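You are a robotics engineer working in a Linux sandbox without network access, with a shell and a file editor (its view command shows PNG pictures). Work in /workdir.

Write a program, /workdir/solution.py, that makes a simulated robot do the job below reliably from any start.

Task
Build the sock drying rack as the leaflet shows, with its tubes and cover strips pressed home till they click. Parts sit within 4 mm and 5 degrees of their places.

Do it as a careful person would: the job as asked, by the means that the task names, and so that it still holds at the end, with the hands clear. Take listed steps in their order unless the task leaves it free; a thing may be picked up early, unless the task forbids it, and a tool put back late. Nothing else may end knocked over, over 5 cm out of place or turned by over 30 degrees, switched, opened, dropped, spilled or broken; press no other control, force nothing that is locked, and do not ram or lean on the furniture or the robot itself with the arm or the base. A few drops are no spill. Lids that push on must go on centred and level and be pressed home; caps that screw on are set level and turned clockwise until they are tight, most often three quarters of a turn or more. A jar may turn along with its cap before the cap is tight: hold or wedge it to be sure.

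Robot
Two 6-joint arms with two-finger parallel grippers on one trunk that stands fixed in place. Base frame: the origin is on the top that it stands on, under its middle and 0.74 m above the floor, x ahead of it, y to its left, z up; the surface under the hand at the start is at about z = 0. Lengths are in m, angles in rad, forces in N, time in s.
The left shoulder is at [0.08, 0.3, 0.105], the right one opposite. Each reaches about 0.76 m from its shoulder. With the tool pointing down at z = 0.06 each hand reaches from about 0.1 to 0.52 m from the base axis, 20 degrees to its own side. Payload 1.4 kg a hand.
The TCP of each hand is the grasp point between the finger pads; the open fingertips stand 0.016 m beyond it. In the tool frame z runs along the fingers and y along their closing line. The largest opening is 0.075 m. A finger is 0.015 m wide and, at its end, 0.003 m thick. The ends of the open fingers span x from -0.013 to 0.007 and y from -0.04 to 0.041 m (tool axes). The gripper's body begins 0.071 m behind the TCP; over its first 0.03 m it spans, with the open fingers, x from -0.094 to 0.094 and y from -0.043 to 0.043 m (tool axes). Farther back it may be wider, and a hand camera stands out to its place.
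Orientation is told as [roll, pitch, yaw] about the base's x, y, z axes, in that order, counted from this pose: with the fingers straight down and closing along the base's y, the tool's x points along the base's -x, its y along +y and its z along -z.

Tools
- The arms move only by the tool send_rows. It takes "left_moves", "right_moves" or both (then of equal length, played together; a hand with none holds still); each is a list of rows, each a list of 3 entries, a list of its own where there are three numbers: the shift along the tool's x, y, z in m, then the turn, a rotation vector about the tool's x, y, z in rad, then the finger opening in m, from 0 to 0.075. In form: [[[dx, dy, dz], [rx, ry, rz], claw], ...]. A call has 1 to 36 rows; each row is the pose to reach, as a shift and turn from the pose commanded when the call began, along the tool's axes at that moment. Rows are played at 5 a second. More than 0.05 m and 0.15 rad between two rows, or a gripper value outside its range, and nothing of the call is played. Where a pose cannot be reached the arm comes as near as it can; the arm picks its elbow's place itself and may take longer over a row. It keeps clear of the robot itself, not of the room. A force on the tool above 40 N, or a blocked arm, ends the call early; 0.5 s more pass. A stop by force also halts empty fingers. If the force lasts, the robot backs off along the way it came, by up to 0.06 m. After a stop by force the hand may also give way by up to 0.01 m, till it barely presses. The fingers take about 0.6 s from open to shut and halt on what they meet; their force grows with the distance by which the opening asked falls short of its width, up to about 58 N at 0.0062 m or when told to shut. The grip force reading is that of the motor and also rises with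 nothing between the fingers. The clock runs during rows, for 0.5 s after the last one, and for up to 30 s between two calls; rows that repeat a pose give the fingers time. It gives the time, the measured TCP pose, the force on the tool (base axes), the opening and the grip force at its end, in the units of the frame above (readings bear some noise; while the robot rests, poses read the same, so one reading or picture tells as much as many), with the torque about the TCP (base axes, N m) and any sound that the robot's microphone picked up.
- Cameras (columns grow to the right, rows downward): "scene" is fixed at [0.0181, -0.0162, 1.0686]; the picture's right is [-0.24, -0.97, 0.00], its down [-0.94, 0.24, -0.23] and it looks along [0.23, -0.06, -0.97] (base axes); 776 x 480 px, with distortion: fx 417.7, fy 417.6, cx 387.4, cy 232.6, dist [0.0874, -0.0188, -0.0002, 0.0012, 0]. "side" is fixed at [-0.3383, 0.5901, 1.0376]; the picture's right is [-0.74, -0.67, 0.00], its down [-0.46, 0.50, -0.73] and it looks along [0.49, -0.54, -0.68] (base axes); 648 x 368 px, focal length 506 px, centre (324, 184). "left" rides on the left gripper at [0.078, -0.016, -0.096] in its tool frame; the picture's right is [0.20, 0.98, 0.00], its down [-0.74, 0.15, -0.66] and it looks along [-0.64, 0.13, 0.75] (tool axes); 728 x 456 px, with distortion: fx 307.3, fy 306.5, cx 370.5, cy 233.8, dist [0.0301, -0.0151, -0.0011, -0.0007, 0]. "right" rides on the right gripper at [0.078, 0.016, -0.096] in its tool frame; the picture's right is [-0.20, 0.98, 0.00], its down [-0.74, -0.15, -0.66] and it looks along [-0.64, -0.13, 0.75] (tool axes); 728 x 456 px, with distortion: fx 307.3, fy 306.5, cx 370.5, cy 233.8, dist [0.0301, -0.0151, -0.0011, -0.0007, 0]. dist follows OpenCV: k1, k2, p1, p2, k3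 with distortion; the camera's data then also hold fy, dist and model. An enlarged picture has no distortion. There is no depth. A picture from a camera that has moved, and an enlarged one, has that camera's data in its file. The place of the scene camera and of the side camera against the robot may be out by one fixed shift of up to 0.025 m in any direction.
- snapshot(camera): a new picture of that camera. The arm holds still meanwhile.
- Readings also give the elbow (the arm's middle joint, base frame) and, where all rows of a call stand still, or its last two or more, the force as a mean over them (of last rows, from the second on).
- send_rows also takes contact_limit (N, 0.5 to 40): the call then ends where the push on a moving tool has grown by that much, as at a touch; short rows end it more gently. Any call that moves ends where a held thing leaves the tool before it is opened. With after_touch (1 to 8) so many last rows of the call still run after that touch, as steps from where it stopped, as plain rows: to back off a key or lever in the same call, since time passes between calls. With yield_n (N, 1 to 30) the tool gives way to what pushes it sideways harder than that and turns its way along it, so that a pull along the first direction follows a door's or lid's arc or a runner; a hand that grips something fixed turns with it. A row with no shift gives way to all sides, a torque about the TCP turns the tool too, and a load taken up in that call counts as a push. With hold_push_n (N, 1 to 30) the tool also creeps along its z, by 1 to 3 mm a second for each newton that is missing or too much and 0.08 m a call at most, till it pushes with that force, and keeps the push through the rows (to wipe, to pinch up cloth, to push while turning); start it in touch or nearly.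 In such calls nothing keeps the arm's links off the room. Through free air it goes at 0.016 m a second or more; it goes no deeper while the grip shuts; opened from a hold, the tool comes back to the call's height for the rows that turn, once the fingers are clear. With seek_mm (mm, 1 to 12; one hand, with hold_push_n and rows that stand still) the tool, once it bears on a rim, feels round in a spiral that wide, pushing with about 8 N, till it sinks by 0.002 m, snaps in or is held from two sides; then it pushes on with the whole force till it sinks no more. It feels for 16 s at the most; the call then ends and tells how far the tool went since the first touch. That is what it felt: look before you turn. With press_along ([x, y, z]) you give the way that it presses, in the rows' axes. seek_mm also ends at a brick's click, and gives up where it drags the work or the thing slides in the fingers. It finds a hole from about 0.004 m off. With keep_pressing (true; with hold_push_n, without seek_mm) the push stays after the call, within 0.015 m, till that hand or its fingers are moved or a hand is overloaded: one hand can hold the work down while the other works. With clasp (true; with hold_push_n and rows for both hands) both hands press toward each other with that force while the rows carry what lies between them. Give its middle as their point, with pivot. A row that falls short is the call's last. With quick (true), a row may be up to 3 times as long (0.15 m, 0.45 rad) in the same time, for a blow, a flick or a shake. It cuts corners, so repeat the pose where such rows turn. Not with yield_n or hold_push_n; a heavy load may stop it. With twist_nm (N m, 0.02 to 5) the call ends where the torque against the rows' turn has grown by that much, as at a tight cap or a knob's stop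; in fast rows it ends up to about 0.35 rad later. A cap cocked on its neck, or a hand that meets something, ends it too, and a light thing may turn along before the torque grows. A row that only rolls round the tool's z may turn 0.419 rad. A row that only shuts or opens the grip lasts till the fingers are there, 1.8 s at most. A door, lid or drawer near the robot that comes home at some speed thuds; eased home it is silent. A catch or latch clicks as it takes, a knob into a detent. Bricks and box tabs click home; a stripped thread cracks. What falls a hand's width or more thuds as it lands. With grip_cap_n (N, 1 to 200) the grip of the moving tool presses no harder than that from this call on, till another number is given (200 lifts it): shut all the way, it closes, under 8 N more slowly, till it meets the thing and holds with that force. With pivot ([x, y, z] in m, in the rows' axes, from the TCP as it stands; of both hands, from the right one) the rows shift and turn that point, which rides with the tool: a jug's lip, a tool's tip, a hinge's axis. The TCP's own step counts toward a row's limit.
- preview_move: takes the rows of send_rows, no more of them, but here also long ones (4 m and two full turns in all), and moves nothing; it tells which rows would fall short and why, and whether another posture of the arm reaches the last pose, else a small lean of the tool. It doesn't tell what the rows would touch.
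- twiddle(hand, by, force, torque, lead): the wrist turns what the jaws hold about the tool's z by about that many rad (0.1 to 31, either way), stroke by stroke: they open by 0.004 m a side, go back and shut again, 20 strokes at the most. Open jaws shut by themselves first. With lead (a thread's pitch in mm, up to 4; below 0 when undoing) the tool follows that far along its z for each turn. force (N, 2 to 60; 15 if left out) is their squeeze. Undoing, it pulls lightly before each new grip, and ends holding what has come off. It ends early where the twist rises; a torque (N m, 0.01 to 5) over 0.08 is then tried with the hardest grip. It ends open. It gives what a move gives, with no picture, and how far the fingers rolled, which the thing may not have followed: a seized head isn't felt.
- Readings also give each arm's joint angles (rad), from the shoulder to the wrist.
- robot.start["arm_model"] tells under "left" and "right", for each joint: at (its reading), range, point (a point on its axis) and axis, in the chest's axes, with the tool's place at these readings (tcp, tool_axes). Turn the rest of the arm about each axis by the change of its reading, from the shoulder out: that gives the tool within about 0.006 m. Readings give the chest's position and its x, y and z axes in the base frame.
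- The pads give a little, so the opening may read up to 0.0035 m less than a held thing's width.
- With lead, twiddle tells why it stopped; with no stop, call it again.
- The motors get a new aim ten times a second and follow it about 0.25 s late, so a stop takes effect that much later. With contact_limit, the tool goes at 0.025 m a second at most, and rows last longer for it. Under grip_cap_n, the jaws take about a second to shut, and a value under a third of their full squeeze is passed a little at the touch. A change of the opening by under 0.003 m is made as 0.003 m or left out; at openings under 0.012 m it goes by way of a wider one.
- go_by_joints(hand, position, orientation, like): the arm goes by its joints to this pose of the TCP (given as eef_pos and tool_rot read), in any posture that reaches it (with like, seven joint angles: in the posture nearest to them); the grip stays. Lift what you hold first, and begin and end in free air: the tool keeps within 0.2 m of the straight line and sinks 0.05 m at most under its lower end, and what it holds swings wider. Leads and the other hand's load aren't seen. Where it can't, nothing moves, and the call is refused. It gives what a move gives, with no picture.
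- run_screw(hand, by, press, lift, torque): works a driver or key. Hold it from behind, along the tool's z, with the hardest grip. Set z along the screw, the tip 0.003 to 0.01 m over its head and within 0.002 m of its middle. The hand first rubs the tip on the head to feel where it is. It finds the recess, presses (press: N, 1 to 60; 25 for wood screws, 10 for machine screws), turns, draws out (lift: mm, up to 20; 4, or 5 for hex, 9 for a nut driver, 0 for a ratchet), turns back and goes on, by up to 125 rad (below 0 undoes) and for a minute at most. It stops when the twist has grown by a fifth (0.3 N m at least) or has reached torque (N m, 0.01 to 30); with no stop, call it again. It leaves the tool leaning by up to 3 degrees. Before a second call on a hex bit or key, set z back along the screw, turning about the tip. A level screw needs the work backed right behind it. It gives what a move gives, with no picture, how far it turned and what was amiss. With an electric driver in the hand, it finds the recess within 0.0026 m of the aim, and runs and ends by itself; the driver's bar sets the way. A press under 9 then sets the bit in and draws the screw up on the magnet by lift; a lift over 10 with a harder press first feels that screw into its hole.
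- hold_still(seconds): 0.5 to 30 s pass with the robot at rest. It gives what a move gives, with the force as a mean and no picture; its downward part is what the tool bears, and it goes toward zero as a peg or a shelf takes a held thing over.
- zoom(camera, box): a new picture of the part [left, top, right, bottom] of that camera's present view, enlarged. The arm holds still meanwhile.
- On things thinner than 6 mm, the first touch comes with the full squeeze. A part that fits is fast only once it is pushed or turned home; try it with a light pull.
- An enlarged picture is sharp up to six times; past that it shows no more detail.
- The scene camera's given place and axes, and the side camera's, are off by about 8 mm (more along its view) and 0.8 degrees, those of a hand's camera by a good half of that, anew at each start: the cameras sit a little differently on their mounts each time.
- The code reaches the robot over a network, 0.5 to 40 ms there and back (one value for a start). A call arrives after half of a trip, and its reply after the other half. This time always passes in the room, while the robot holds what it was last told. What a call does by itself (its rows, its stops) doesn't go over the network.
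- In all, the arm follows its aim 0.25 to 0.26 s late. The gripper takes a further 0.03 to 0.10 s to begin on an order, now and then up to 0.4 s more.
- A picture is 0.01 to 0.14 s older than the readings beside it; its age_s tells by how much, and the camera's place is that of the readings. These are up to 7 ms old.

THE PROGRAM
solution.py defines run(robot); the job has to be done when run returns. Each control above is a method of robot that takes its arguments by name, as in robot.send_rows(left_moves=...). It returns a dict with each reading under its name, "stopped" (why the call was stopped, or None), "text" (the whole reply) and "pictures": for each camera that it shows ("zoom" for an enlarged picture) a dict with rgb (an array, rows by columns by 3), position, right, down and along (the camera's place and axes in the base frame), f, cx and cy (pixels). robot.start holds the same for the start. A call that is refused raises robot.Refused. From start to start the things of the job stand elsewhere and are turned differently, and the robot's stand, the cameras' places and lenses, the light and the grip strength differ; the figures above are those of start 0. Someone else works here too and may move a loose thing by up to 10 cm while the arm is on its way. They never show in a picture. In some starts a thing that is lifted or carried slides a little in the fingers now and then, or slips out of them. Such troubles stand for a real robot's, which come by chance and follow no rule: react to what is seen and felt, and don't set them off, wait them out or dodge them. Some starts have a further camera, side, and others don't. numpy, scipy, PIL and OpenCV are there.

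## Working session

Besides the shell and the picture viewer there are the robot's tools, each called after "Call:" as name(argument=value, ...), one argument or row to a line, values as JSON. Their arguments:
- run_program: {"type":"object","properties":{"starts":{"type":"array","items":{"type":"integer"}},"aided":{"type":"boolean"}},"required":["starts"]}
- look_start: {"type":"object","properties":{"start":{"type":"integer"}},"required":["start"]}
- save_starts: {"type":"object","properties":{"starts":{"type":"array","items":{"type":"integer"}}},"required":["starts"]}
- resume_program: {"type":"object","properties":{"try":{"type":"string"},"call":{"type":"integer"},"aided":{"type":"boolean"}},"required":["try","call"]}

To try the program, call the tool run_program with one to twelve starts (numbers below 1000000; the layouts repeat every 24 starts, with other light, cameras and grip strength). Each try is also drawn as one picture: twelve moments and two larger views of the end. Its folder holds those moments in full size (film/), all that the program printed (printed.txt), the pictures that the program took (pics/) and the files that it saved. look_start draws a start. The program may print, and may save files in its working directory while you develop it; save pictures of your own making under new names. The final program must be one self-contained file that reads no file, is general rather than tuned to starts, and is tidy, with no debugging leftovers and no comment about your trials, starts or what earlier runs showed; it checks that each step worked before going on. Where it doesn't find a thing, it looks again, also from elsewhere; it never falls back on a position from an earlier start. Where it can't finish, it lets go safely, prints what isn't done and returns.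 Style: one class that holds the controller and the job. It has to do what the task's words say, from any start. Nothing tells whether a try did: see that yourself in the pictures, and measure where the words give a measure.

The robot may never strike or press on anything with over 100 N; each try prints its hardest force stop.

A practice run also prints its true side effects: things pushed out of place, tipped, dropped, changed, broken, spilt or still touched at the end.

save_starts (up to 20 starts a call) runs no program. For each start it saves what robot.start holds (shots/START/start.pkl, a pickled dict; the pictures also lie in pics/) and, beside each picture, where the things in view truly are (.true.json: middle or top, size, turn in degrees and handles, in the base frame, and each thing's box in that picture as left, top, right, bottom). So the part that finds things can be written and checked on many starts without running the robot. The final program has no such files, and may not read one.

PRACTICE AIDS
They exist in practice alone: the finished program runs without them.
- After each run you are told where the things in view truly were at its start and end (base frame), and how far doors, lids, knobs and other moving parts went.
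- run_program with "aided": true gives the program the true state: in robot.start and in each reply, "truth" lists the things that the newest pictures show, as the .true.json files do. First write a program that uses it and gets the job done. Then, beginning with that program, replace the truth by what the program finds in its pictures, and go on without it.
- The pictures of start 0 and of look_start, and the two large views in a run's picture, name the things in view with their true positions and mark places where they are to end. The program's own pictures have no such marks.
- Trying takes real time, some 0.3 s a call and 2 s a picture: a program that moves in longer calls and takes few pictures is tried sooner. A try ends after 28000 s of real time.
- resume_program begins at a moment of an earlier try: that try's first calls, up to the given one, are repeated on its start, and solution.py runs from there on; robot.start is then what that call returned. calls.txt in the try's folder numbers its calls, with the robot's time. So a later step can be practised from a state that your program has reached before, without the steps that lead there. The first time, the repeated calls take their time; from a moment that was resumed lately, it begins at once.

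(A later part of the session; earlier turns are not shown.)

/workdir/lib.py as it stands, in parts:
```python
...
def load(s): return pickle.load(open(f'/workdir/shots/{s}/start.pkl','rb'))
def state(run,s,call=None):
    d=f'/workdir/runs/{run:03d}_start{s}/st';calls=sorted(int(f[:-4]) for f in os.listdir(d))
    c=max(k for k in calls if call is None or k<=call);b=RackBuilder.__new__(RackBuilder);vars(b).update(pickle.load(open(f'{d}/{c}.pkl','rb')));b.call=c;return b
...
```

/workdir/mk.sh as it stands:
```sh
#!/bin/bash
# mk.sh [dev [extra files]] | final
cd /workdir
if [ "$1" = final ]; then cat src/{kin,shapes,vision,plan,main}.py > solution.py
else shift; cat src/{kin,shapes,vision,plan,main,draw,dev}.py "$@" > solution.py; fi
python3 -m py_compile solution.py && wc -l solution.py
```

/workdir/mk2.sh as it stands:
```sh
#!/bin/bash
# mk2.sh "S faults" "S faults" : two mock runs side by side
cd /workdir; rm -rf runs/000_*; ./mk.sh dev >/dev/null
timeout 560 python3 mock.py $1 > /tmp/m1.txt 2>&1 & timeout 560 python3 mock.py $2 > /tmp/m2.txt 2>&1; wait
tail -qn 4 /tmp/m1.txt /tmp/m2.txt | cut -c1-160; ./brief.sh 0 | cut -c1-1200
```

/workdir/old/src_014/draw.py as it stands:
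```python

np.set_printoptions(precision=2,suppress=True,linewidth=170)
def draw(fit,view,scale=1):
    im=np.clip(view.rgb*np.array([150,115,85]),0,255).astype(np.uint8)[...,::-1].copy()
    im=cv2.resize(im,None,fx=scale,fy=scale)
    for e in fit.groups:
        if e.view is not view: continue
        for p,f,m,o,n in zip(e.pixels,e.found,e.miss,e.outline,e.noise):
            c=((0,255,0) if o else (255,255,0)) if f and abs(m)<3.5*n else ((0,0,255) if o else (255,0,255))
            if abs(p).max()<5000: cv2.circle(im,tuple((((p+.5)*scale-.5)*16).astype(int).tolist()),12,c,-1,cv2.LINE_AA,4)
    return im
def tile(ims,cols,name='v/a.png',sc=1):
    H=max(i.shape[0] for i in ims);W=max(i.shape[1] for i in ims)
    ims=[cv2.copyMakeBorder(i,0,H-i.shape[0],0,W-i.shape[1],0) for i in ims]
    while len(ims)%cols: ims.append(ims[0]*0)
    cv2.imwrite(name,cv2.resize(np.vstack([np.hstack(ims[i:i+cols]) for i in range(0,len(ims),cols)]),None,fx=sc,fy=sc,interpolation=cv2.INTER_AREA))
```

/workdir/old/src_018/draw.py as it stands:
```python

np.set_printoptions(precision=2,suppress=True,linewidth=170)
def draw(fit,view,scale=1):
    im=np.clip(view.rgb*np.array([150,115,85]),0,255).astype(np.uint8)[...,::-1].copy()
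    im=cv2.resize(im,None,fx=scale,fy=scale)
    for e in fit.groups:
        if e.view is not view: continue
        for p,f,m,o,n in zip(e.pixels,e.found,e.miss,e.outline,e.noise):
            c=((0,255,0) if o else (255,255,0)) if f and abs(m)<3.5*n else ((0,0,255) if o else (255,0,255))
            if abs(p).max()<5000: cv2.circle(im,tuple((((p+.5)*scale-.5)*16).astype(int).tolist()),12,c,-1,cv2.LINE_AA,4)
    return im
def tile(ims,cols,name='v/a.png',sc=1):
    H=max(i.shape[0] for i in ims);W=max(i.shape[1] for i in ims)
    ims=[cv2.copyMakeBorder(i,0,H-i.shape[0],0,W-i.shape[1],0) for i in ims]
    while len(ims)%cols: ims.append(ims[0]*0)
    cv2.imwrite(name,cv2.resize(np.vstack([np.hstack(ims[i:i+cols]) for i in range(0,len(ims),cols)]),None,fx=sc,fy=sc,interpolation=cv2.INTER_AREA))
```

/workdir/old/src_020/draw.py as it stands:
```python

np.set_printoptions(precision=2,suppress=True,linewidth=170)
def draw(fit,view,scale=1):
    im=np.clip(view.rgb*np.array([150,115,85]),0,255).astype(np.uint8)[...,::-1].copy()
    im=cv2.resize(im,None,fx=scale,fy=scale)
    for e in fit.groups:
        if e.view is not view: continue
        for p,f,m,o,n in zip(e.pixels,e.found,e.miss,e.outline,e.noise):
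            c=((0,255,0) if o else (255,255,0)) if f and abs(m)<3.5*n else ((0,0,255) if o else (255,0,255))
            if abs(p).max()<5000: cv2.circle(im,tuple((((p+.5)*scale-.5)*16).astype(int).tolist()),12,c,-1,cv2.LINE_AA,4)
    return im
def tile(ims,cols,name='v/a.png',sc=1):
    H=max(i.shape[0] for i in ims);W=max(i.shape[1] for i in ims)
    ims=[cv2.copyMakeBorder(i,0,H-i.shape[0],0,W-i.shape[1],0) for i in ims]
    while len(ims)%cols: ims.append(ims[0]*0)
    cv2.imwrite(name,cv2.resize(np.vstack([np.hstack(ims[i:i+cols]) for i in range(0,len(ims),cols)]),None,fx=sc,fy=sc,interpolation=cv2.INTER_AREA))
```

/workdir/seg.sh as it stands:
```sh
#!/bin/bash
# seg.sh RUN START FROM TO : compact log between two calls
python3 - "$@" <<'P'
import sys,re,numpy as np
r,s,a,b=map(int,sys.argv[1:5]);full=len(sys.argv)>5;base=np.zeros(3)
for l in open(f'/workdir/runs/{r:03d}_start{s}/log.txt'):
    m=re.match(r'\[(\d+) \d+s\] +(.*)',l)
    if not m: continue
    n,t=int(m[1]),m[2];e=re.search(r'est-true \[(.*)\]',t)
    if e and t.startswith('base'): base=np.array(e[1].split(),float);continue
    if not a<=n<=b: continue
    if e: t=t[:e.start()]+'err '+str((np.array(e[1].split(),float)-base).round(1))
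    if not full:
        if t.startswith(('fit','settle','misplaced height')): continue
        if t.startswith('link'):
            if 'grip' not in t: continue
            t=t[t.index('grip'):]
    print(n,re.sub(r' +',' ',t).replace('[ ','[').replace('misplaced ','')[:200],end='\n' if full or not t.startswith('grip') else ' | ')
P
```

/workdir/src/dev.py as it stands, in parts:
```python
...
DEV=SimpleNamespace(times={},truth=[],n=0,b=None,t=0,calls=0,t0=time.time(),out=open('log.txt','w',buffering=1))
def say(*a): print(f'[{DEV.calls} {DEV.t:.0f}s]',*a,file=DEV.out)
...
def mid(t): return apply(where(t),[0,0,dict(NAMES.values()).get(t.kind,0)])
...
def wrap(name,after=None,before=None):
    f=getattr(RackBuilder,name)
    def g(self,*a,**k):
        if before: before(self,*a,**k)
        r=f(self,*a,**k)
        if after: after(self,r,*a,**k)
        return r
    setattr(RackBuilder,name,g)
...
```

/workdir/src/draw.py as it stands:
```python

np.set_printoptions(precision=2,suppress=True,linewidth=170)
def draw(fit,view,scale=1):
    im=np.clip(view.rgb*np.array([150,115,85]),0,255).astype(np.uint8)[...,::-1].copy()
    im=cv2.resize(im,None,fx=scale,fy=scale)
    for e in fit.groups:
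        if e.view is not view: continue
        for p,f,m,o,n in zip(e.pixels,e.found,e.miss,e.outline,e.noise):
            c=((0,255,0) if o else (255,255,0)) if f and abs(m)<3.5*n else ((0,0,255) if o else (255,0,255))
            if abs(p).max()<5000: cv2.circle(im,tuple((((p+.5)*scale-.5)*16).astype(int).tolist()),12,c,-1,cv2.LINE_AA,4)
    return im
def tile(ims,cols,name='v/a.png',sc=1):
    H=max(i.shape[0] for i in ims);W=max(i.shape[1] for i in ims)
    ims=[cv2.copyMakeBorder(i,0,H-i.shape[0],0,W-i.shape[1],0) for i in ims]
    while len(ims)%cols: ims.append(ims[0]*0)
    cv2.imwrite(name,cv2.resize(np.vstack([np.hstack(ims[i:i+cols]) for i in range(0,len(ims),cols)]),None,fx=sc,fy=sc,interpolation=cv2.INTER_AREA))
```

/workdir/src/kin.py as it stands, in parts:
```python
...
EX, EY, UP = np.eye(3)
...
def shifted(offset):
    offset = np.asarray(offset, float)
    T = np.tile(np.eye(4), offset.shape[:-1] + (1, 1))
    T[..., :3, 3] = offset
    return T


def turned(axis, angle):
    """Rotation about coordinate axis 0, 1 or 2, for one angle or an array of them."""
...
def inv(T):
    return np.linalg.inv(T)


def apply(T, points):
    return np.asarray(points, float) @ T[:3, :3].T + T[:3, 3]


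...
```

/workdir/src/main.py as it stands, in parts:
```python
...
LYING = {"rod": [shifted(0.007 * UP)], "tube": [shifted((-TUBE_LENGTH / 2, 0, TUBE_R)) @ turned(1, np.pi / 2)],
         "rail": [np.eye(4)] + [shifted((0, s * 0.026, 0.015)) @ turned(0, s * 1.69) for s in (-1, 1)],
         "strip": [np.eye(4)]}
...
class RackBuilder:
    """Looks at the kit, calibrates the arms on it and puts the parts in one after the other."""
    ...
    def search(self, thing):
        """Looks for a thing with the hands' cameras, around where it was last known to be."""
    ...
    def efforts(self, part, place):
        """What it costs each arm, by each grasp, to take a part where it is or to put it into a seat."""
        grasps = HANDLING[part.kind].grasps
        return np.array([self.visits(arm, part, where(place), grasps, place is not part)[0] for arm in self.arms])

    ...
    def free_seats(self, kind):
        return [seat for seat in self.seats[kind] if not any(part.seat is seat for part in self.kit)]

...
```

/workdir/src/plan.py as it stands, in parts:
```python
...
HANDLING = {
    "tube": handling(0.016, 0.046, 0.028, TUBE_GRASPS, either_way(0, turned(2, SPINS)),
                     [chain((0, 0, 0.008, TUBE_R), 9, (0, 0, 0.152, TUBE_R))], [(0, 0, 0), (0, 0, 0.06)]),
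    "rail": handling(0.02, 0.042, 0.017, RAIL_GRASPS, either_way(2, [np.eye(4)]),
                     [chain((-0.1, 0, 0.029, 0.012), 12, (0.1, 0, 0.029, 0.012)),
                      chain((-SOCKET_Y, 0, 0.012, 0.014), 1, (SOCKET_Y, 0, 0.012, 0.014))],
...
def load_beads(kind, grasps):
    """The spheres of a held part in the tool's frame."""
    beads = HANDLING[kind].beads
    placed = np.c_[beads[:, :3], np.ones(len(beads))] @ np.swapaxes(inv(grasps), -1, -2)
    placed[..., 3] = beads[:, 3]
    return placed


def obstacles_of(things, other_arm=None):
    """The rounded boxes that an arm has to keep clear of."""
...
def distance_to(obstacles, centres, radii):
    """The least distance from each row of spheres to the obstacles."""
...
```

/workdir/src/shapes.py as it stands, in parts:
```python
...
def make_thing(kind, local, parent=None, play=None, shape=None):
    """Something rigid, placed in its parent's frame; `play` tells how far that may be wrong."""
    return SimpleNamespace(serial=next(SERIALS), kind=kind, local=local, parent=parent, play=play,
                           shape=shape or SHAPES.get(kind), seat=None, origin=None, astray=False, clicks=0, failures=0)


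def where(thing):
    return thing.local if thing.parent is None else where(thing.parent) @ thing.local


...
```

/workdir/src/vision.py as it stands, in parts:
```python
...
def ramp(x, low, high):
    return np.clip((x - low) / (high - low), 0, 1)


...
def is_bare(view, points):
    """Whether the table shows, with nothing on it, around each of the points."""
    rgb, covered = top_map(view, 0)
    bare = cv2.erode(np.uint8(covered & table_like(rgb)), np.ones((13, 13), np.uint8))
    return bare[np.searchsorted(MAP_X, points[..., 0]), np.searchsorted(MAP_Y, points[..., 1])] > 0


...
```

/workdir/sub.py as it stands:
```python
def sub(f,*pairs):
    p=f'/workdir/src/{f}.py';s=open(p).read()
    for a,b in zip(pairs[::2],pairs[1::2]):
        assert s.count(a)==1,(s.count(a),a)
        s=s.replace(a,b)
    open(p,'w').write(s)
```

```bash
cd /workdir && grep -h -E "locate (rail|tube)" runs/000_start5/log.txt runs/000_start7/log.txt | tail -n 2 | cut -c1-150; cat > t30.py <<'P'
# t30.py RUN START [CALL] : why a stray part can't be taken
from lib import *
b=state(*map(int,sys.argv[1:]));p=[t for t in b.kit if t.astray and not t.seat][0];how=HANDLING[p.kind]
beads=load_beads(p.kind,inv(where(p))[None])
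print(p.kind,'near',[(t.kind,round(float(d)*1000)) for t in b.things+[b.body] if t is not p for d in distance_to(obstacles_of([t]),beads[...,:3],beads[...,3]) if d<.03])
take=b.efforts(p,p);give=np.min([b.efforts(p,s) for s in b.free_seats(p.kind)],0);m=how.awkward>24
print('take',np.isfinite(take[:,m]).sum(1),np.isfinite(take[:,~m]).sum(1),'give',np.isfinite(give[:,m]).sum(1),'both',np.isfinite(take+give).sum(1))
b.things=[p];print('take alone',np.isfinite(b.efforts(p,p)).sum(1))
P
python3 t30.py 0 5; python3 t30.py 0 7
```

```text
[11 20s] locate rail True rail true [ 452. -489.   24.] tilt 0 est-true [-0.5 -1.1 -0.5]
[85 131s] locate tube True tube true [ 445. -181.    8.] tilt 90 est-true [ 0.6 -1.2 -2.9]
rail near [('holder', 30)]
take [ 0 15] [0 0] give [13  0] both [0 0]
take alone [ 0 15]
tube near [('base', -5), ('rail', 11), ('holder', 25), ('tube', 18), ('leaflet', 15)]
take [0 0] [0 0] give [12 10] both [0 0]
take alone [0 0]
```

```bash
cd /workdir && PYTHONPATH=. python3 - <<'P'
from sub import sub
sub('main','''        poses = poses @ turned(2, self.rng.uniform(0, np.pi, len(poses))) @ LYING[part.kind][0]
''','''        lying = self.rng.choice(LYING[part.kind][:None if part.astray else 1], len(poses))
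        poses = poses @ turned(2, self.rng.uniform(0, np.pi, len(poses))) @ lying
''','''is_bare(self.scene.view, beads).all(1)][:12]]''','''is_bare(self.scene.view, beads).all(1)][:12 + 6 * part.failures]]''',
'''        return [make_thing("seat", pose) for pose in poses[free & is_bare(self.scene.view, beads).all(1)][:12 + 6 * part.failures]]''',
'''        poses = poses[free & is_bare(self.scene.view, beads).all(1)]
        return [make_thing("seat", pose) for pose in poses[:12 + 6 * part.failures]]''',
'''        core = apply(where(thing), HANDLING[thing.kind].beads[:, :3] if thing.kind in LYING else [(0, 0, 0)])
''','''        beads = HANDLING.get(thing.kind, HANDLING["spot"]).beads
        core = apply(where(thing), beads[:, :3])
        if thing.astray:
            thing.local = shifted(max(0, *(beads[:, 3] - core[:, 2])) * UP) @ thing.local
''')
P
cat > exp/drop.py <<'P'
# dev only: lets go of parts on purpose, to practise the recovery
_S=int(re.search(r'start(\d+)',os.getcwd())[1]);_R=np.random.default_rng(_S)
PLAN={'tube':[[2,4],[],[3],[]][_S%4],'rail':[[],[1],[],[2]][_S%4],'rod':[[3],[2,5],[1,4],[2,6]][_S%4],'strip':[[1],[2],[1,2],[1]][_S%4]}
DEV.seen={};DEV.due=None
def _note(s,r,a,p,g):
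    L=DEV.seen.setdefault(p.kind,[])
    if p.serial not in L:
        L.append(p.serial)
        if len(L) in PLAN[p.kind]: DEV.due=_R.choice(['glide','travel','travel','shake'])
wrap('take_hold',_note)
_play=RackBuilder.play
def _dropping(s,a,ps,opening=None):
    if a.load and DEV.due==sys._getframe(1).f_code.co_name:
        DEV.due=None;ps=list(ps)[:max(1,int(len(ps)*_R.uniform(.3,.9)))];_play(s,a,ps);say('!! DROP',a.load.kind,mid(a.load)*1000)
        _play(s,a,[ps[-1]]*3,HANDLING[a.load.kind].width+.012);return _play(s,a,[ps[-1]]*3,0)
    return _play(s,a,ps,opening)
RackBuilder.play=_dropping
P
./mk2.sh "4 drop:2 drop:9" "5 drop:6 move:11"
```

```text
the place is out of reach
Not done: tube, rail, rail, rod, rod, rod, rod, rod, rod, strip, strip
real 83 cpu 83 {'send_rows': (136, 2), 'snapshotscene': (15, 0), 'zoomscene': (95, 5), 'snapshotleft': (10, 1), 'snapshotright': (15, 2), 'zoomleft': (32, 4), '
mock 4 seated 3 clicks 3
the place is out of reach
Not done: rail, rod, rod, rod, rod, rod, rod, strip, strip
real 75 cpu 74 {'send_rows': (183, 2), 'snapshotscene': (15, 0), 'zoomscene': (74, 5), 'snapshotleft': (5, 0), 'snapshotright': (28, 3), 'zoomleft': (16, 2), 'h
mock 5 seated 5 clicks 4
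000_start4 52:r-tube*. 93:r-tube <105 the tube has slipped out of the fingers > <106 LOSE tube [478.8   5.3 209.3]> 237:r-tube*. 276:l-tube*. 316:l-tube <316 the place is out of reach > 319:l-tube <319 the place is out of reach > 321:l-tube <321 the place is out of reach > 323:l-tube <323 the place is out of reach > 325:l-tube <325 the place is out of reach > 327:l-tube <327 the place is out of reach > 329:l-tube <329 the place is out of reach >
000_start5 48:r-tube*. 87:r-tube*. 127:r-tube*. 170:r-tube*. 211:r-rail. 252:r-rail <263 the rail has slipped out of the fingers > <264 LOSE rail [ 260.2 -300.3  231.9]> 298:l-rail <298 the place is out of reach > 300:l-rail <300 the place is out of reach > 302:l-rail <302 the place is out of reach > 304:l-rail <304 the place is out of reach > 306:l-rail <306 the place is out of reach > 308:r-rail <319 the place is out of reach > <323 the place is out of reach >
```

```bash
cd /workdir && grep -E "locate tube|  try tube" runs/000_start4/log.txt | cut -c1-90 | awk 'NR<=8 || /locate/' ; python3 t30.py 0 4; ./seg.sh 0 5 308 340 | head -20
```

```text
[112 232s]   try tube 0.0 [262.4 211.3  86. ]
[113 232s]   try tube 0.11 [409.2 250.9  86. ]
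[114 232s]   try tube 0.08 [467.6  34.7  86. ]
[115 232s]   try tube 0.05 [ 484.  -181.6   84.9]
[116 232s]   try tube 0 [ 533.7 -306.3   17.5]
[117 232s]   try tube 0 [ 514.9 -161.5   15.9]
[118 232s]   try tube 0.28 [328.  -18.2  14.3]
[119 232s]   try tube 0.42 [238.8 151.7  10.3]
[130 232s] locate tube False tube true [ 479. -121.   85.] tilt 0 est-true [ -0.2 126.3 12
[152 239s] locate tube False tube true [ 479. -121.   85.] tilt 0 est-true [ -0.2 126.3 12
[176 246s] locate tube False tube true [ 479. -121.   85.] tilt 0 est-true [ -0.2 126.3 12
[206 258s] locate tube False tube true [ 479. -121.   85.] tilt 0 est-true [ -0.2 126.3 12
[234 278s] locate tube True tube true [320.  -5.  86.] tilt 0 est-true [ 34.7 269.  -77.2]
tube near [('base', -6), ('tube', 6)]
take [0 0] [0 0] give [10  9] both [0 0]
take alone [5 0]
308 base [0. 0. 0. 0.1 0. 0. ] rail [0. -0. 0. -0.1 -0. 0. ]
308 rail true [303. -82. 174.] tilt 0 err [0.6 -0.5 -0.3]
308 ==== PICK right rail [380.9 -502.3 13.1] grasp [34. -7. 28.] 90.0
308 turn [0. 0. -170.3] q [-39. 21. 202. 77. -2. -201.] guard [196.2]
313 rail true [382. -502. 12.] tilt 83 err [-0.6 0.1 0.4]
313 pick rail [0.3 -0.2 -0.8 0. -0.2 -0.2]
317 glide [-0.8 1.2 -3.2 3.5 4.5 -1.7] F 0 gap 0.042
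319 glide [0.5 -0.2 3.3 -2. -4.9 0. ] F 0 gap 0.019
319 ==== PLACE rail [297. -578.7 0. ] [297. -578.7 0. ]
319 !! TROUBLE RuntimeError: the place is out of reach IN ['assemble', 'advance', 'place', 'best_turn']
322 base [-0. 0. -0. -0.1 -0.1 0. ]
323 base [-0. 0. 0. 0.1 -0. 0.3] rail [-0.1 -0. 0. 0.1 0. -0.4]
323 rail true [303. -82. 174.] tilt 0 err [0.6 -0.5 -0.2]
323 ==== PLACE rail [-112. 0. 150.] [256.5 -302.2 150. ]
323 !! TROUBLE RuntimeError: the place is out of reach IN ['assemble', 'advance', 'place', 'best_turn']
```

```bash
cd /workdir && PYTHONPATH=. python3 - <<'P'
from sub import sub
sub('plan','''                  + 16 * ramp(guard, 0.035, -0.005) ** 2)
        costs[able] = np.where((space > 0.0005) &''','''                  + 16 * ramp(guard, 0.035, -0.005) ** 2 + (space < 0.0005) * (50 - 5000 * space))
        costs[able] = np.where((space > -0.004) &''')
P
rm -rf runs/000_*; ./mk.sh dev exp/drop.py; (timeout 500 python3 mock.py 9 > /tmp/m1.txt 2>&1 & timeout 500 python3 mock.py 3 > /tmp/m2.txt 2>&1; wait); tail -qn 2 /tmp/m1.txt /tmp/m2.txt | cut -c1-100; ./brief.sh 0 | sed 's/the [a-z]* has slipped out of the fingers/out/g; s/<[0-9]* LOSE [^>]*>/L/g' | cut -c1-900; rm -rf old/src_021; cp -r src old/src_021
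```

```text
1946 solution.py
real 235 cpu 233 {'send_rows': (240, 4), 'snapshotscene': (19, 1), 'zoomscene': (102, 7), 'snapshotl
mock 9 seated 7 clicks 4
real 95 cpu 94 {'send_rows': (183, 2), 'snapshotscene': (15, 1), 'zoomscene': (84, 6), 'snapshotleft
mock 3 seated 5 clicks 4
000_start3 50:r-tube*. 97:r-tube*. 137:r-tube*. 180:r-tube*. 220:r-rail. 258:r-rail <275 DROP rail [ 273.2 -278.1  199.2]> <277 out > L 323:l-rail <323 the place is out of reach > 325:l-rail <325 the place is out of reach > 327:l-rail <327 the place is out of reach > 329:l-rail <329 the place is out of reach > 331:l-rail <331 the place is out of reach > 333:l-rail <333 the place is out of reach > 335:l-rail <335 the place is out of reach >
000_start9 52:r-tube*. 93:r-tube*. 132:r-tube*. 171:r-tube*. 213:r-rail <224 DROP rail [ 286.4 -151.6  187.9]> <226 out > L 250:l-rail. 291:r-rail. 328:l-rod. 367:l-rod <385 DROP rod [241.1  18.4 203.3]> <387 out > L 420:r-rod <420 there is no free way for the arm > 422:r-rod <422 there is no free way for the arm > 424:l-rod <424 there is no free way for the arm > 426:l-rod <426 there is no free way for the arm > 428:r-rod <428 there is no free way for the arm > 430:l-rod <430 there is no free way for the arm > 432:l-rod <432 there is no free way for the arm >
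```

Call:
run_program(
  starts=[98,109,200,201,203,204,207,210],
  aided=true,
)

```text
start 98: the program ran to its end; ended at 450 s after 235 calls; force stops 0; side effects: none; picture: runs/024_start98/film.png
truly, at the start (base frame, m): rack base middle [0.266, 0.066, 0.017], turned -2.0 degrees; notched rail middle [0.35, -0.37, 0.024], turned -177.0 degrees; notched rail middle [0.408, -0.254, 0.024], turned 1.0 degrees; drying rod middle [0.284, 0.321, 0.023], turned -57.0 degrees; drying rod middle [0.313, 0.34, 0.023], turned -57.0 degrees; drying rod middle [0.341, 0.358, 0.023], turned -57.0 degrees; drying rod middle [0.37, 0.377, 0.023], turned -57.0 degrees; drying rod middle [0.398, 0.396, 0.023], turned -57.0 degrees; drying rod middle [0.426, 0.414, 0.023], turned -57.0 degrees; upright tube middle [0.479, -0.212, 0.085], turned -85.0 degrees; upright tube middle [0.484, -0.272, 0.085], turned -85.0 degrees; upright tube middle [0.489, -0.332, 0.085], turned -85.0 degrees; upright tube middle [0.495, -0.392, 0.085], turned -85.0 degrees; cover strip middle [0.08, -0.153, 0.005], turned 49.0 degrees; cover strip middle [0.244, -0.257, 0.005], turned -26.0 degrees; tube holder middle [0.487, -0.302, 0.016], turned -85.0 degrees
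truly, at the end (base frame, m): rack base middle [0.266, 0.066, 0.017], turned -2.0 degrees; notched rail middle [0.35, -0.37, 0.024], turned -177.0 degrees; notched rail middle [0.408, -0.254, 0.024], turned 1.0 degrees; drying rod middle [0.284, 0.321, 0.023], turned -57.0 degrees; drying rod middle [0.313, 0.34, 0.023], turned -57.0 degrees; drying rod middle [0.341, 0.358, 0.023], turned -57.0 degrees; drying rod middle [0.37, 0.377, 0.023], turned -57.0 degrees; drying rod middle [0.398, 0.396, 0.023], turned -57.0 degrees; drying rod middle [0.426, 0.414, 0.023], turned -57.0 degrees; upright tube middle [0.375, -0.014, 0.086], turned -97.0 degrees; upright tube middle [0.151, -0.007, 0.086], turned 47.0 degrees; upright tube middle [0.156, 0.145, 0.086], turned 105.0 degrees; upright tube middle [0.371, 0.022, 0.024], turned -67.0 degrees; cover strip middle [0.08, -0.153, 0.005], turned 49.0 degrees; cover strip middle [0.244, -0.257, 0.005], turned -26.0 degrees
the tube has slipped out of the fingers
the place is out of reach
the place is out of reach
the place is out of reach
the place is out of reach
the place is out of reach
the place is out of reach
the place is out of reach
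Not done: tube, rail, rail, rod, rod, rod, rod, rod, rod, strip, strip
real 482 cpu 63 {'send_rows': (122, 310), 'snapshotscene': (13, 17), 'zoomscene': (59, 38), 'snapshotleft': (5, 4), 'snapshotright': (22, 15), 'zoomleft': (13, 7), 'hold_still': (1, 1)}

start 109: the program ran to its end; ended at 775 s after 484 calls; force stops 2, the hardest at 40 N; side effects: none; picture: runs/024_start109/film.png
truly, at the start (base frame, m): rack base middle [0.309, 0.238, 0.017], turned 6.0 degrees; notched rail middle [0.326, -0.129, 0.024], turned 1.0 degrees; notched rail middle [0.112, -0.01, 0.024], turned -173.0 degrees; drying rod middle [0.257, 0.573, 0.023], turned -106.0 degrees; drying rod middle [0.29, 0.564, 0.023], turned -106.0 degrees; drying rod middle [0.323, 0.554, 0.023], turned -106.0 degrees; drying rod middle [0.356, 0.545, 0.023], turned -106.0 degrees; drying rod middle [0.388, 0.536, 0.023], turned -106.0 degrees; drying rod middle [0.421, 0.527, 0.023], turned -106.0 degrees; upright tube middle [0.467, 0.033, 0.085], turned -89.0 degrees; upright tube middle [0.468, -0.027, 0.085], turned -89.0 degrees; upright tube middle [0.469, -0.087, 0.085], turned -89.0 degrees; upright tube middle [0.471, -0.147, 0.085], turned -89.0 degrees; cover strip middle [0.193, -0.076, 0.005], turned -8.0 degrees; cover strip middle [0.626, -0.063, 0.005], turned -177.0 degrees; rod rest middle [0.34, 0.55, 0.013], turned -106.0 degrees
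truly, at the end (base frame, m): rack base middle [0.322, 0.243, 0.017], turned 4.0 degrees; notched rail middle [0.48, 0.323, 0.012], turned 9.0 degrees; notched rail middle [0.112, -0.01, 0.024], turned -173.0 degrees; drying rod middle [0.257, 0.573, 0.023], turned -106.0 degrees; drying rod middle [0.29, 0.564, 0.023], turned -106.0 degrees; drying rod middle [0.323, 0.554, 0.023], turned -106.0 degrees; drying rod middle [0.356, 0.545, 0.023], turned -106.0 degrees; drying rod middle [0.388, 0.536, 0.023], turned -106.0 degrees; drying rod middle [0.421, 0.527, 0.023], turned -106.0 degrees; upright tube middle [0.438, 0.174, 0.086], turned 33.0 degrees; upright tube middle [0.429, 0.326, 0.086], turned -126.0 degrees; upright tube middle [0.206, 0.312, 0.086], turned 4.0 degrees; upright tube middle [0.215, 0.16, 0.086], turned -82.0 degrees; cover strip middle [0.193, -0.076, 0.005], turned -8.0 degrees; cover strip middle [0.626, -0.063, 0.005], turned -177.0 degrees
the rail has slipped out of the fingers
stopped in row 2 (left hand): the force on the tool passed its limit at 40 N (the readings are from after the stop); the commanded pose is now the measured one
the fingers missed the rail
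stopped in row 2 (left hand): the force on the tool passed its limit at 40 N (the readings are from after the stop); the commanded pose is now the measured one
the fingers missed the rail
the fingers missed the rail
the fingers missed the rail
the fingers missed the rail
Not done: rail, rail, rod, rod, rod, rod, rod, rod, strip, strip
real 800 cpu 113 {'send_rows': (213, 493), 'snapshotscene': (19, 13), 'zoomscene': (195, 119), 'snapshotleft': (22, 14), 'snapshotright': (16, 11), 'zoomright': (7, 3), 'zoomleft': (9, 5), 'hold_still': (1, 1), 'go_by_joints': (2, 1)}

start 200: the program ran to its end; ended at 787 s after 389 calls; force stops 4, the hardest at 59 N; side effects: none; picture: runs/024_start200/film.png
truly, at the start (base frame, m): rack base middle [0.32, 0.128, 0.017], turned -88.0 degrees; notched rail middle [0.337, -0.199, 0.024], turned -1.0 degrees; notched rail middle [0.383, -0.212, 0.024], turned 1.0 degrees; drying rod middle [0.186, 0.495, 0.023], turned -112.0 degrees; drying rod middle [0.217, 0.482, 0.023], turned -112.0 degrees; drying rod middle [0.249, 0.469, 0.023], turned -112.0 degrees; drying rod middle [0.28, 0.457, 0.023], turned -112.0 degrees; drying rod middle [0.312, 0.444, 0.023], turned -112.0 degrees; drying rod middle [0.343, 0.431, 0.023], turned -112.0 degrees; upright tube middle [0.493, -0.108, 0.085], turned -89.0 degrees; upright tube middle [0.494, -0.168, 0.085], turned -89.0 degrees; upright tube middle [0.494, -0.229, 0.085], turned -98.0 degrees; upright tube middle [0.495, -0.288, 0.085], turned -89.0 degrees; cover strip middle [0.086, -0.034, 0.005], turned -172.0 degrees; cover strip middle [0.282, -0.154, 0.005], turned 1.0 degrees; tube holder middle [0.494, -0.198, 0.016], turned -89.0 degrees
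truly, at the end (base frame, m): rack base middle [0.327, 0.146, 0.017], turned -87.0 degrees; notched rail middle [0.336, -0.198, 0.024], turned 0.0 degrees; notched rail middle [0.382, -0.214, 0.024], turned 1.0 degrees; drying rod middle [0.186, 0.495, 0.023], turned -112.0 degrees; drying rod middle [0.217, 0.482, 0.023], turned -112.0 degrees; drying rod middle [0.249, 0.469, 0.023], turned -112.0 degrees; drying rod middle [0.28, 0.457, 0.023], turned -112.0 degrees; drying rod middle [0.312, 0.444, 0.023], turned -112.0 degrees; drying rod middle [0.343, 0.431, 0.023], turned -112.0 degrees; upright tube middle [0.398, 0.262, 0.086], turned -15.0 degrees; upright tube middle [0.394, -0.163, 0.044], turned -94.0 degrees; upright tube middle [0.257, 0.031, 0.086], turned 5.0 degrees; upright tube middle [0.408, 0.038, 0.086], turned -65.0 degrees; cover strip middle [0.086, -0.034, 0.005], turned -172.0 degrees; cover strip middle [0.282, -0.154, 0.005], turned 1.0 degrees
the tube has slipped out of the fingers
stopped in row 2 (right hand): the force on the tool passed its limit at 59 N (the readings are from after the stop); the commanded pose is now the measured one
stopped in row 2 (right hand): the force on the tool passed its limit at 44 N (the readings are from after the stop); the commanded pose is now the measured one
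stopped in row 8 (right hand): the arm was blocked (hand on something outside); the commanded pose is now the measured one
the fingers missed the tube
stopped in row 2 (right hand): the force on the tool passed its limit at 40 N (the readings are from after the stop); the commanded pose is now the measured one
stopped in row 2 (left hand): the force on the tool passed its limit at 53 N (the readings are from after the stop); the commanded pose is now the measured one
stopped in row 2 (left hand): the arm was blocked (hand on something outside); the commanded pose is now the measured one
Not done: tube, rail, rail, rod, rod, rod, rod, rod, rod, strip, strip
real 759 cpu 95 {'send_rows': (217, 524), 'snapshotscene': (15, 10), 'zoomscene': (87, 56), 'snapshotleft': (12, 8), 'snapshotright': (30, 21), 'zoomleft': (17, 10), 'zoomright': (4, 2), 'hold_still': (1, 1), 'go_by_joints': (6, 4)}

start 201: the program ran to its end; ended at 1718 s after 913 calls; force stops 0; side effects: none; picture: runs/024_start201/film.png
truly, at the start (base frame, m): rack base middle [0.236, 0.003, 0.017], turned 168.0 degrees; notched rail middle [0.336, -0.309, 0.024], turned 9.0 degrees; notched rail middle [0.398, -0.286, 0.024], turned 0.0 degrees; drying rod middle [0.252, 0.317, 0.023], turned -59.0 degrees; drying rod middle [0.281, 0.335, 0.023], turned -59.0 degrees; drying rod middle [0.31, 0.352, 0.023], turned -59.0 degrees; drying rod middle [0.339, 0.37, 0.023], turned -59.0 degrees; drying rod middle [0.368, 0.388, 0.023], turned -59.0 degrees; drying rod middle [0.397, 0.405, 0.023], turned -59.0 degrees; upright tube middle [0.466, -0.234, 0.085], turned -94.0 degrees; upright tube middle [0.475, -0.298, 0.085], turned -85.0 degrees; upright tube middle [0.481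, -0.357, 0.085], turned -85.0 degrees; upright tube middle [0.486, -0.417, 0.085], turned -85.0 degrees; cover strip middle [0.155, -0.335, 0.005], turned -177.0 degrees; cover strip middle [0.249, -0.258, 0.005], turned -14.0 degrees; rod rest middle [0.325, 0.362, 0.013], turned -59.0 degrees
truly, at the end (base frame, m): rack base middle [0.236, 0.003, 0.017], turned 168.0 degrees; notched rail middle [0.345, -0.021, 0.174], turned 168.0 degrees; notched rail middle [0.127, 0.027, 0.174], turned -12.0 degrees; drying rod middle [0.231, -0.013, 0.183], turned -13.0 degrees; drying rod middle [0.224, -0.046, 0.183], turned 167.0 degrees; drying rod middle [0.219, -0.079, 0.183], turned -12.0 degrees; drying rod middle [0.238, 0.02, 0.183], turned -13.0 degrees; drying rod middle [0.246, 0.054, 0.183], turned 168.0 degrees; drying rod middle [0.254, 0.087, 0.183], turned -13.0 degrees; upright tube middle [0.362, 0.054, 0.086], turned 72.0 degrees; upright tube middle [0.33, -0.095, 0.086], turned 81.0 degrees; upright tube middle [0.111, -0.048, 0.086], turned 117.0 degrees; upright tube middle [0.143, 0.101, 0.086], turned 128.0 degrees; cover strip middle [0.127, 0.027, 0.194], turned -12.0 degrees; cover strip middle [0.345, -0.021, 0.194], turned -12.0 degrees
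the rail has slipped out of the fingers
the rod has slipped out of the fingers
the rod has slipped out of the fingers
the strip has slipped out of the fingers
the strip does not go in
real 1858 cpu 173 {'send_rows': (493, 1388), 'snapshotscene': (27, 19), 'zoomscene': (204, 133), 'snapshotleft': (44, 30), 'snapshotright': (63, 43), 'zoomleft': (47, 26), 'hold_still': (5, 4), 'zoomright': (30, 18)}

start 203: the program ran to its end; ended at 1365 s after 775 calls; force stops 0; side effects: none; picture: runs/024_start203/film.png
truly, at the start (base frame, m): rack base middle [0.278, -0.225, 0.017], turned 177.0 degrees; notched rail middle [0.405, -0.771, 0.024], turned 115.0 degrees; notched rail middle [0.303, -0.578, 0.024], turned -4.0 degrees; drying rod middle [0.209, 0.059, 0.023], turned -79.0 degrees; drying rod middle [0.243, 0.065, 0.023], turned -79.0 degrees; drying rod middle [0.276, 0.072, 0.023], turned -79.0 degrees; drying rod middle [0.309, 0.078, 0.023], turned -79.0 degrees; drying rod middle [0.343, 0.085, 0.023], turned -79.0 degrees; drying rod middle [0.376, 0.092, 0.023], turned -79.0 degrees; upright tube middle [0.476, -0.481, 0.085], turned -98.0 degrees; upright tube middle [0.468, -0.54, 0.085], turned -98.0 degrees; upright tube middle [0.46, -0.6, 0.085], turned -98.0 degrees; upright tube middle [0.453, -0.659, 0.085], turned -98.0 degrees; cover strip middle [0.204, -0.575, 0.005], turned 2.0 degrees; cover strip middle [0.099, -0.535, 0.005], turned -146.0 degrees; small hanger middle [0.447, 0.425, 0.005], turned -90.0 degrees
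truly, at the end (base frame, m): rack base middle [0.247, -0.224, 0.017], turned 174.0 degrees; notched rail middle [0.385, -0.445, 0.012], turned -23.0 degrees; notched rail middle [0.095, -0.217, 0.162], turned -155.0 degrees; drying rod middle [0.209, 0.059, 0.023], turned -79.0 degrees; drying rod middle [0.243, 0.065, 0.023], turned -79.0 degrees; drying rod middle [0.276, 0.072, 0.023], turned -79.0 degrees; drying rod middle [0.309, 0.078, 0.023], turned -79.0 degrees; drying rod middle [0.343, 0.085, 0.023], turned -79.0 degrees; drying rod middle [0.376, 0.092, 0.023], turned -79.0 degrees; upright tube middle [0.127, -0.287, 0.086], turned -32.0 degrees; upright tube middle [0.35, -0.311, 0.086], turned -45.0 degrees; upright tube middle [0.366, -0.16, 0.086], turned 0.0 degrees; upright tube middle [0.143, -0.136, 0.086], turned -69.0 degrees; cover strip middle [0.204, -0.575, 0.005], turned 2.0 degrees; cover strip middle [0.099, -0.535, 0.005], turned -146.0 degrees
stopped in row 7 (right hand): the held thing left the tool; the commanded pose is now the measured one
the rail has slipped out of the fingers
the rail does not go in
stopped in row 8 (right hand): the arm was blocked (forearm on something outside); the commanded pose is now the measured one
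stopped in row 6 (right hand): the arm was blocked (upper arm on something outside); the commanded pose is now the measured one
stopped in row 6 (right hand): the arm was blocked (upper arm on something outside); the commanded pose is now the measured one
stopped in row 10 (right hand): the arm was blocked (upper arm on something outside); the commanded pose is now the measured one
stopped in row 9 (right hand): the arm was blocked (upper arm on something outside); the commanded pose is now the measured one
stopped in row 6 (right hand): the arm was blocked (upper arm on something outside); the commanded pose is now the measured one
Not done: rail, rail, rod, rod, rod, rod, rod, rod, strip, strip
real 1606 cpu 132 {'send_rows': (377, 1208), 'snapshotscene': (22, 14), 'zoomscene': (186, 109), 'snapshotleft': (5, 4), 'snapshotright': (92, 56), 'zoomleft': (76, 38), 'go_by_joints': (8, 7), 'hold_still': (9, 15)}

start 204: the program ran to its end; ended at 841 s after 612 calls; force stops 1, the hardest at 44 N; side effects: none; picture: runs/024_start204/film.png
truly, at the start (base frame, m): rack base middle [0.316, -0.335, 0.017], turned -88.0 degrees; notched rail middle [0.256, -0.635, 0.024], turned 180.0 degrees; notched rail middle [0.33, -0.661, 0.024], turned -9.0 degrees; drying rod middle [0.209, -0.033, 0.023], turned -74.0 degrees; drying rod middle [0.241, -0.024, 0.023], turned -74.0 degrees; drying rod middle [0.274, -0.014, 0.023], turned -74.0 degrees; drying rod middle [0.307, -0.005, 0.023], turned -74.0 degrees; drying rod middle [0.339, 0.005, 0.023], turned -74.0 degrees; drying rod middle [0.372, 0.014, 0.023], turned -74.0 degrees; upright tube middle [0.433, -0.559, 0.085], turned -95.0 degrees; upright tube middle [0.428, -0.619,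 0.085], turned -95.0 degrees; upright tube middle [0.423, -0.679, 0.085], turned -95.0 degrees; upright tube middle [0.417, -0.738, 0.085], turned -95.0 degrees; cover strip middle [0.179, -0.608, 0.005], turned 161.0 degrees; cover strip middle [0.031, -0.512, 0.005], turned -14.0 degrees; small hanger middle [0.397, 0.375, 0.005], turned -90.0 degrees
truly, at the end (base frame, m): rack base middle [0.336, -0.341, 0.017], turned -87.0 degrees; notched rail middle [0.26, -0.708, 0.024], turned 180.0 degrees; notched rail middle [0.327, -0.66, 0.024], turned -6.0 degrees; drying rod middle [0.209, -0.033, 0.023], turned -74.0 degrees; drying rod middle [0.241, -0.024, 0.023], turned -74.0 degrees; drying rod middle [0.274, -0.014, 0.023], turned -74.0 degrees; drying rod middle [0.307, -0.004, 0.023], turned -73.0 degrees; drying rod middle [0.339, 0.005, 0.023], turned -74.0 degrees; drying rod middle [0.372, 0.014, 0.023], turned -74.0 degrees; upright tube middle [0.406, -0.226, 0.086], turned -42.0 degrees; upright tube middle [0.346, -0.167, 0.022], turned -142.0 degrees; upright tube middle [0.417, -0.449, 0.086], turned -53.0 degrees; upright tube middle [0.394, -0.559, 0.008], turned -8.0 degrees; cover strip middle [0.179, -0.608, 0.005], turned 161.0 degrees; cover strip middle [0.031, -0.512, 0.005], turned -14.0 degrees
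the tube has slipped out of the fingers
the fingers missed the tube
the fingers missed the tube
the fingers missed the tube
the fingers missed the tube
the fingers missed the tube
the tube is no longer where it was
the tube has slipped out of the fingers
the fingers missed the tube
the fingers missed the tube
the fingers missed the tube
the tube is no longer where it was
stopped in row 2 (right hand): the force on the tool passed its limit at 44 N (the readings are from after the stop); the commanded pose is now the measured one
the fingers missed the tube
the fingers missed the tube
Not done: tube, tube, rail, rail, rod, rod, rod, rod, rod, rod, strip, strip
real 884 cpu 152 {'send_rows': (244, 484), 'snapshotscene': (29, 19), 'zoomscene': (289, 167), 'snapshotleft': (5, 4), 'snapshotright': (32, 21), 'zoomleft': (10, 5), 'hold_still': (2, 2), 'go_by_joints': (1, 1)}

start 207: the program ran to its end; ended at 1278 s after 845 calls; force stops 0; side effects: none; picture: runs/024_start207/film.png
truly, at the start (base frame, m): rack base middle [0.319, -0.31, 0.017], turned -80.0 degrees; notched rail middle [0.043, -0.546, 0.024], turned 26.0 degrees; notched rail middle [0.343, -0.722, 0.024], turned -173.0 degrees; drying rod middle [0.143, 0.021, 0.023], turned -84.0 degrees; drying rod middle [0.177, 0.025, 0.023], turned -84.0 degrees; drying rod middle [0.211, 0.028, 0.023], turned -84.0 degrees; drying rod middle [0.244, 0.032, 0.023], turned -84.0 degrees; drying rod middle [0.278, 0.036, 0.023], turned -84.0 degrees; drying rod middle [0.312, 0.039, 0.023], turned -84.0 degrees; upright tube middle [0.43, -0.559, 0.085], turned -91.0 degrees; upright tube middle [0.429, -0.619, 0.085], turned -91.0 degrees; upright tube middle [0.428, -0.679,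 0.085], turned -91.0 degrees; upright tube middle [0.427, -0.739, 0.085], turned -91.0 degrees; cover strip middle [0.159, -0.667, 0.005], turned -2.0 degrees; cover strip middle [0.25, -0.647, 0.005], turned -20.0 degrees; small hanger middle [0.397, 0.375, 0.005], turned -90.0 degrees
truly, at the end (base frame, m): rack base middle [0.319, -0.31, 0.017], turned -80.0 degrees; notched rail middle [0.3, -0.2, 0.174], turned 99.0 degrees; notched rail middle [0.337, -0.421, 0.174], turned -80.0 degrees; drying rod middle [0.343, -0.245, 0.119], turned 124.0 degrees; drying rod middle [0.302, -0.314, 0.183], turned 99.0 degrees; drying rod middle [0.361, -0.305, 0.189], turned 95.0 degrees; drying rod middle [0.245, 0.032, 0.023], turned -84.0 degrees; drying rod middle [0.278, 0.036, 0.023], turned -84.0 degrees; drying rod middle [0.312, 0.039, 0.023], turned -84.0 degrees; upright tube middle [0.376, -0.187, 0.086], turned 86.0 degrees; upright tube middle [0.226, -0.212, 0.086], turned -22.0 degrees; upright tube middle [0.263, -0.433, 0.086], turned -163.0 degrees; upright tube middle [0.413, -0.408, 0.086], turned -105.0 degrees; cover strip middle [0.159, -0.667, 0.005], turned -2.0 degrees; cover strip middle [0.25, -0.647, 0.005], turned -20.0 degrees
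the rail is no longer where it was
the rail is no longer where it was
the rail has slipped out of the fingers
the rod has slipped out of the fingers
a rod is nowhere to be seen
there is no free way for the arm
the rod is no longer where it was
the rod is no longer where it was
the rod is no longer where it was
the rod is no longer where it was
the rod is no longer where it was
Not done: rod, rod, rod, rod, rod, strip, strip
real 1360 cpu 184 {'send_rows': (335, 858), 'snapshotscene': (29, 19), 'zoomscene': (274, 154), 'snapshotleft': (8, 6), 'snapshotright': (60, 38), 'zoomleft': (95, 51), 'hold_still': (2, 2), 'zoomright': (42, 21)}

start 210: the program ran to its end; ended at 624 s after 411 calls; force stops 0; side effects: none; picture: runs/024_start210/film.png
truly, at the start (base frame, m): rack base middle [0.262, -0.272, 0.017], turned -100.0 degrees; notched rail middle [0.467, -0.301, 0.024], turned -19.0 degrees; notched rail middle [0.332, -0.576, 0.024], turned -24.0 degrees; drying rod middle [0.143, 0.093, 0.023], turned -101.0 degrees; drying rod middle [0.176, 0.087, 0.023], turned -101.0 degrees; drying rod middle [0.21, 0.081, 0.023], turned -101.0 degrees; drying rod middle [0.243, 0.074, 0.023], turned -101.0 degrees; drying rod middle [0.277, 0.068, 0.023], turned -101.0 degrees; drying rod middle [0.31, 0.062, 0.023], turned -101.0 degrees; upright tube middle [0.48, -0.48, 0.085], turned -90.0 degrees; upright tube middle [0.48, -0.54, 0.085], turned -90.0 degrees; upright tube middle [0.48, -0.6, 0.085], turned -90.0 degrees; upright tube middle [0.48, -0.66, 0.085], turned -90.0 degrees; cover strip middle [0.112, -0.688, 0.005], turned 165.0 degrees; cover strip middle [0.334, -0.758, 0.005], turned 86.0 degrees; small hanger middle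 [0.447, 0.425, 0.005], turned -90.0 degrees
truly, at the end (base frame, m): rack base middle [0.262, -0.272, 0.017], turned -100.0 degrees; notched rail middle [0.482, -0.287, 0.012], turned 151.0 degrees; notched rail middle [0.332, -0.576, 0.024], turned -24.0 degrees; drying rod middle [0.143, 0.093, 0.023], turned -101.0 degrees; drying rod middle [0.176, 0.087, 0.023], turned -101.0 degrees; drying rod middle [0.21, 0.081, 0.023], turned -101.0 degrees; drying rod middle [0.243, 0.074, 0.023], turned -101.0 degrees; drying rod middle [0.277, 0.068, 0.023], turned -101.0 degrees; drying rod middle [0.31, 0.062, 0.023], turned -101.0 degrees; upright tube middle [0.487, -0.452, 0.085], turned -92.0 degrees; upright tube middle [0.392, -0.306, 0.008], turned -25.0 degrees; upright tube middle [0.317, -0.396, 0.086], turned -171.0 degrees; upright tube middle [0.357, -0.175, 0.086], turned -64.0 degrees; cover strip middle [0.112, -0.688, 0.005], turned 165.0 degrees; cover strip middle [0.334, -0.758, 0.005], turned 86.0 degrees
the tube has slipped out of the fingers
the fingers missed the tube
the fingers missed the tube
the fingers missed the tube
the fingers missed the tube
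the fingers missed the tube
the fingers missed the tube
the fingers missed the tube
Not done: tube, tube, rail, rail, rod, rod, rod, rod, rod, rod, strip, strip
real 650 cpu 96 {'send_rows': (176, 387), 'snapshotscene': (18, 12), 'zoomscene': (176, 100), 'snapshotleft': (5, 3), 'snapshotright': (25, 17), 'zoomleft': (10, 5), 'hold_still': (1, 1)}
```

```bash
cd /workdir; ./brief.sh 24 | sed 's/the [a-z]* has slipped out of the fingers/out/g; s/<[0-9]* LOSE [^>]*>/L/g; s/stopped in row [0-9]* ([a-z]* hand): //g; s/the fingers missed the [a-z]*/missed/g; s/the force on the tool passed its[^>]*/force/g; s/the [a-z]* is no longer where it was/moved/g; s/the place is out of reach/reach/g' | cut -c1-800; grep -n "left the tool" runs/024_start203/log.txt | cut -c1-100
```

```text
024_start109 47:l-tube*. 88:l-tube*. 131:r-tube*. 172:r-tube*. 218:l-rail <230 DROP rail [435.1 203.3 292.5]> <232 out > L 262:l-rail <272 force> L L 304:l-rail L <313 missed > 343:l-rail <350 force> 355:l-rail L <364 missed > 394:l-rail L <403 missed > 433:l-rail L <442 missed > 472:l-rail L <481 missed >
024_start200 46:r-tube*. 97:r-tube <108 DROP tube [ 490.7 -245.2  128.6]> M*. 174:l-tube*. 219:r-tube <229 DROP tube [ 485.9 -208.8  255.9]> <230 heard: thud> <231 out > L 254:r-tube <265 force> 271:r-tube <282 force> 288:r-tube <295 the arm was blocked (hand on something > L 303:r-tube L <313 missed > 337:r-tube <348 force> 354:l-tube <366 force> 373:l-tube <384 the arm was blocked (hand on something o>
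024_start201 48:r-tube*. 91:r-tube*. 136:r-tube*. 187:r-tube*. 233:r-rail <242 DROP rail [191.4 -29.8 314.7]> <243 heard: thud> <244 out > L 280:l-rail. 321:r-rail. 362:l-rod. 403:l-rod <420 DROP rod [235.8  -3.2 201.9]> <422 out > L 452:r-rod. 493:l-rod. 533:l-rod. 569:l-rod <585 DROP rod [256.1  94.9 200.6]> <587 out > L 617:r-rod. 662:l-rod. 703:l-strip. P* 762:r-strip <773 DROP strip [ 241.8 -145.5  260.9]> <774 heard: thud> <775 out > L 787:r-strip M M M <859 the strip does not go in >. P*
024_start203 48:r-tube*. 89:r-tube*. 136:r-tube*. 185:r-tube*. 224:r-rail <235 the held thing left the tool; the comma> L 255:r-rail. 297:r-rail <308 DROP rail [ 371.7 -595.6  362.2]> <309 heard: thud> <310 out > L 345:r-rail M M M <402 the rail does not go in > <409 the right upper arm leant on something, up to 13 N> L laid L 467:r-rail <485 the right forearm leant on something, up to 31 N> <485 hardest press of base, trunk or arm so far: 31 N> <498 the arm was blocked (forearm on somethi> <541 the arm was blocked (upper arm on somet> laid 578:r-rail <601 the arm was blocked (upper arm on somet> <638 the arm was blocked (upper arm on some> laid 676:r-rail <720 the arm was blocked (upper arm on somet> <761 the arm was blocked (upper arm on somet>
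024_start204 45:r-tube*. 89:r-tube <101 DROP tube [ 408.2 -476.3  227.6]> <102 heard: thud> <103 out > L 128:r-tube L <138 missed > 164:r-tube L <174 missed > 200:r-tube L <210 missed > 236:r-tube L <245 missed > L 300:r-tube L <310 missed > 337:r-tube <342 moved > 348:r-tube*. 400:r-tube <411 DROP tube [ 335.7 -250.6  192.6]> <412 heard: thud> <413 out > L 436:r-tube L <446 missed > L 472:r-tube L <482 missed > 505:r-tube L <515 missed > 540:r-tube <545 moved > 551:r-tube <558 force> 563:r-tube L <573 missed > 598:r-tube L <608 missed >
024_start207 46:r-tube*. 89:r-tube*. 133:r-tube*. 176:r-tube*. 217:r-rail <221 moved > 226:r-rail. 270:r-rail <274 moved > 279:r-rail <288 DROP rail [ 356.6 -656.9   54.6]> <290 out > L 327:r-rail. 367:r-rod. 411:r-rod <423 DROP rod [ 359.1 -233.7  250.3]> <425 out > L <598 a rod is nowhere to be seen > 695:r-rod. L 788:r-rod <788 there is no free way for the arm > 792:r-rod <797 moved > 803:r-rod <808 moved > 814:r-rod <819 moved > 825:r-rod <830 moved > 836:r-rod <841 moved >
024_start210 47:r-tube*. 93:r-tube*. 144:r-tube <156 DROP tube [ 380.2 -173.3  309. ]> <157 heard: thud, thud> <158 out > L 184:r-tube L <194 missed > 221:r-tube L <231 missed > 258:r-tube L <268 missed > 294:r-tube L <300 missed > 326:r-tube L <336 missed > 363:r-tube L <373 missed > 399:r-tube <404 the right forearm leant on something, up to 4 N> L <408 missed >
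024_start98 48:r-tube*. 97:r-tube*. 142:r-tube <151 DROP tube [442.1  71.  211.1]> <152 heard: thud> <153 out > L 181:r-tube*. 223:l-tube <223 reach > 225:l-tube <225 reach > 227:l-tube <227 reach > 229:l-tube <229 reach > 231:l-tube <231 reach > 233:l-tube <233 reach > 235:l-tube <235 reach >
316:[234 478s] STOPPED stopped in row 7 (right hand): the held thing left the tool; the commanded po
317:[234 478s] TEXT send_rows ['stopped in row 7 (right hand): the held thing left the tool; the com
318:[235 478s] !! TROUBLE RuntimeError: stopped in row 7 (right hand): the held thing left the tool;
```

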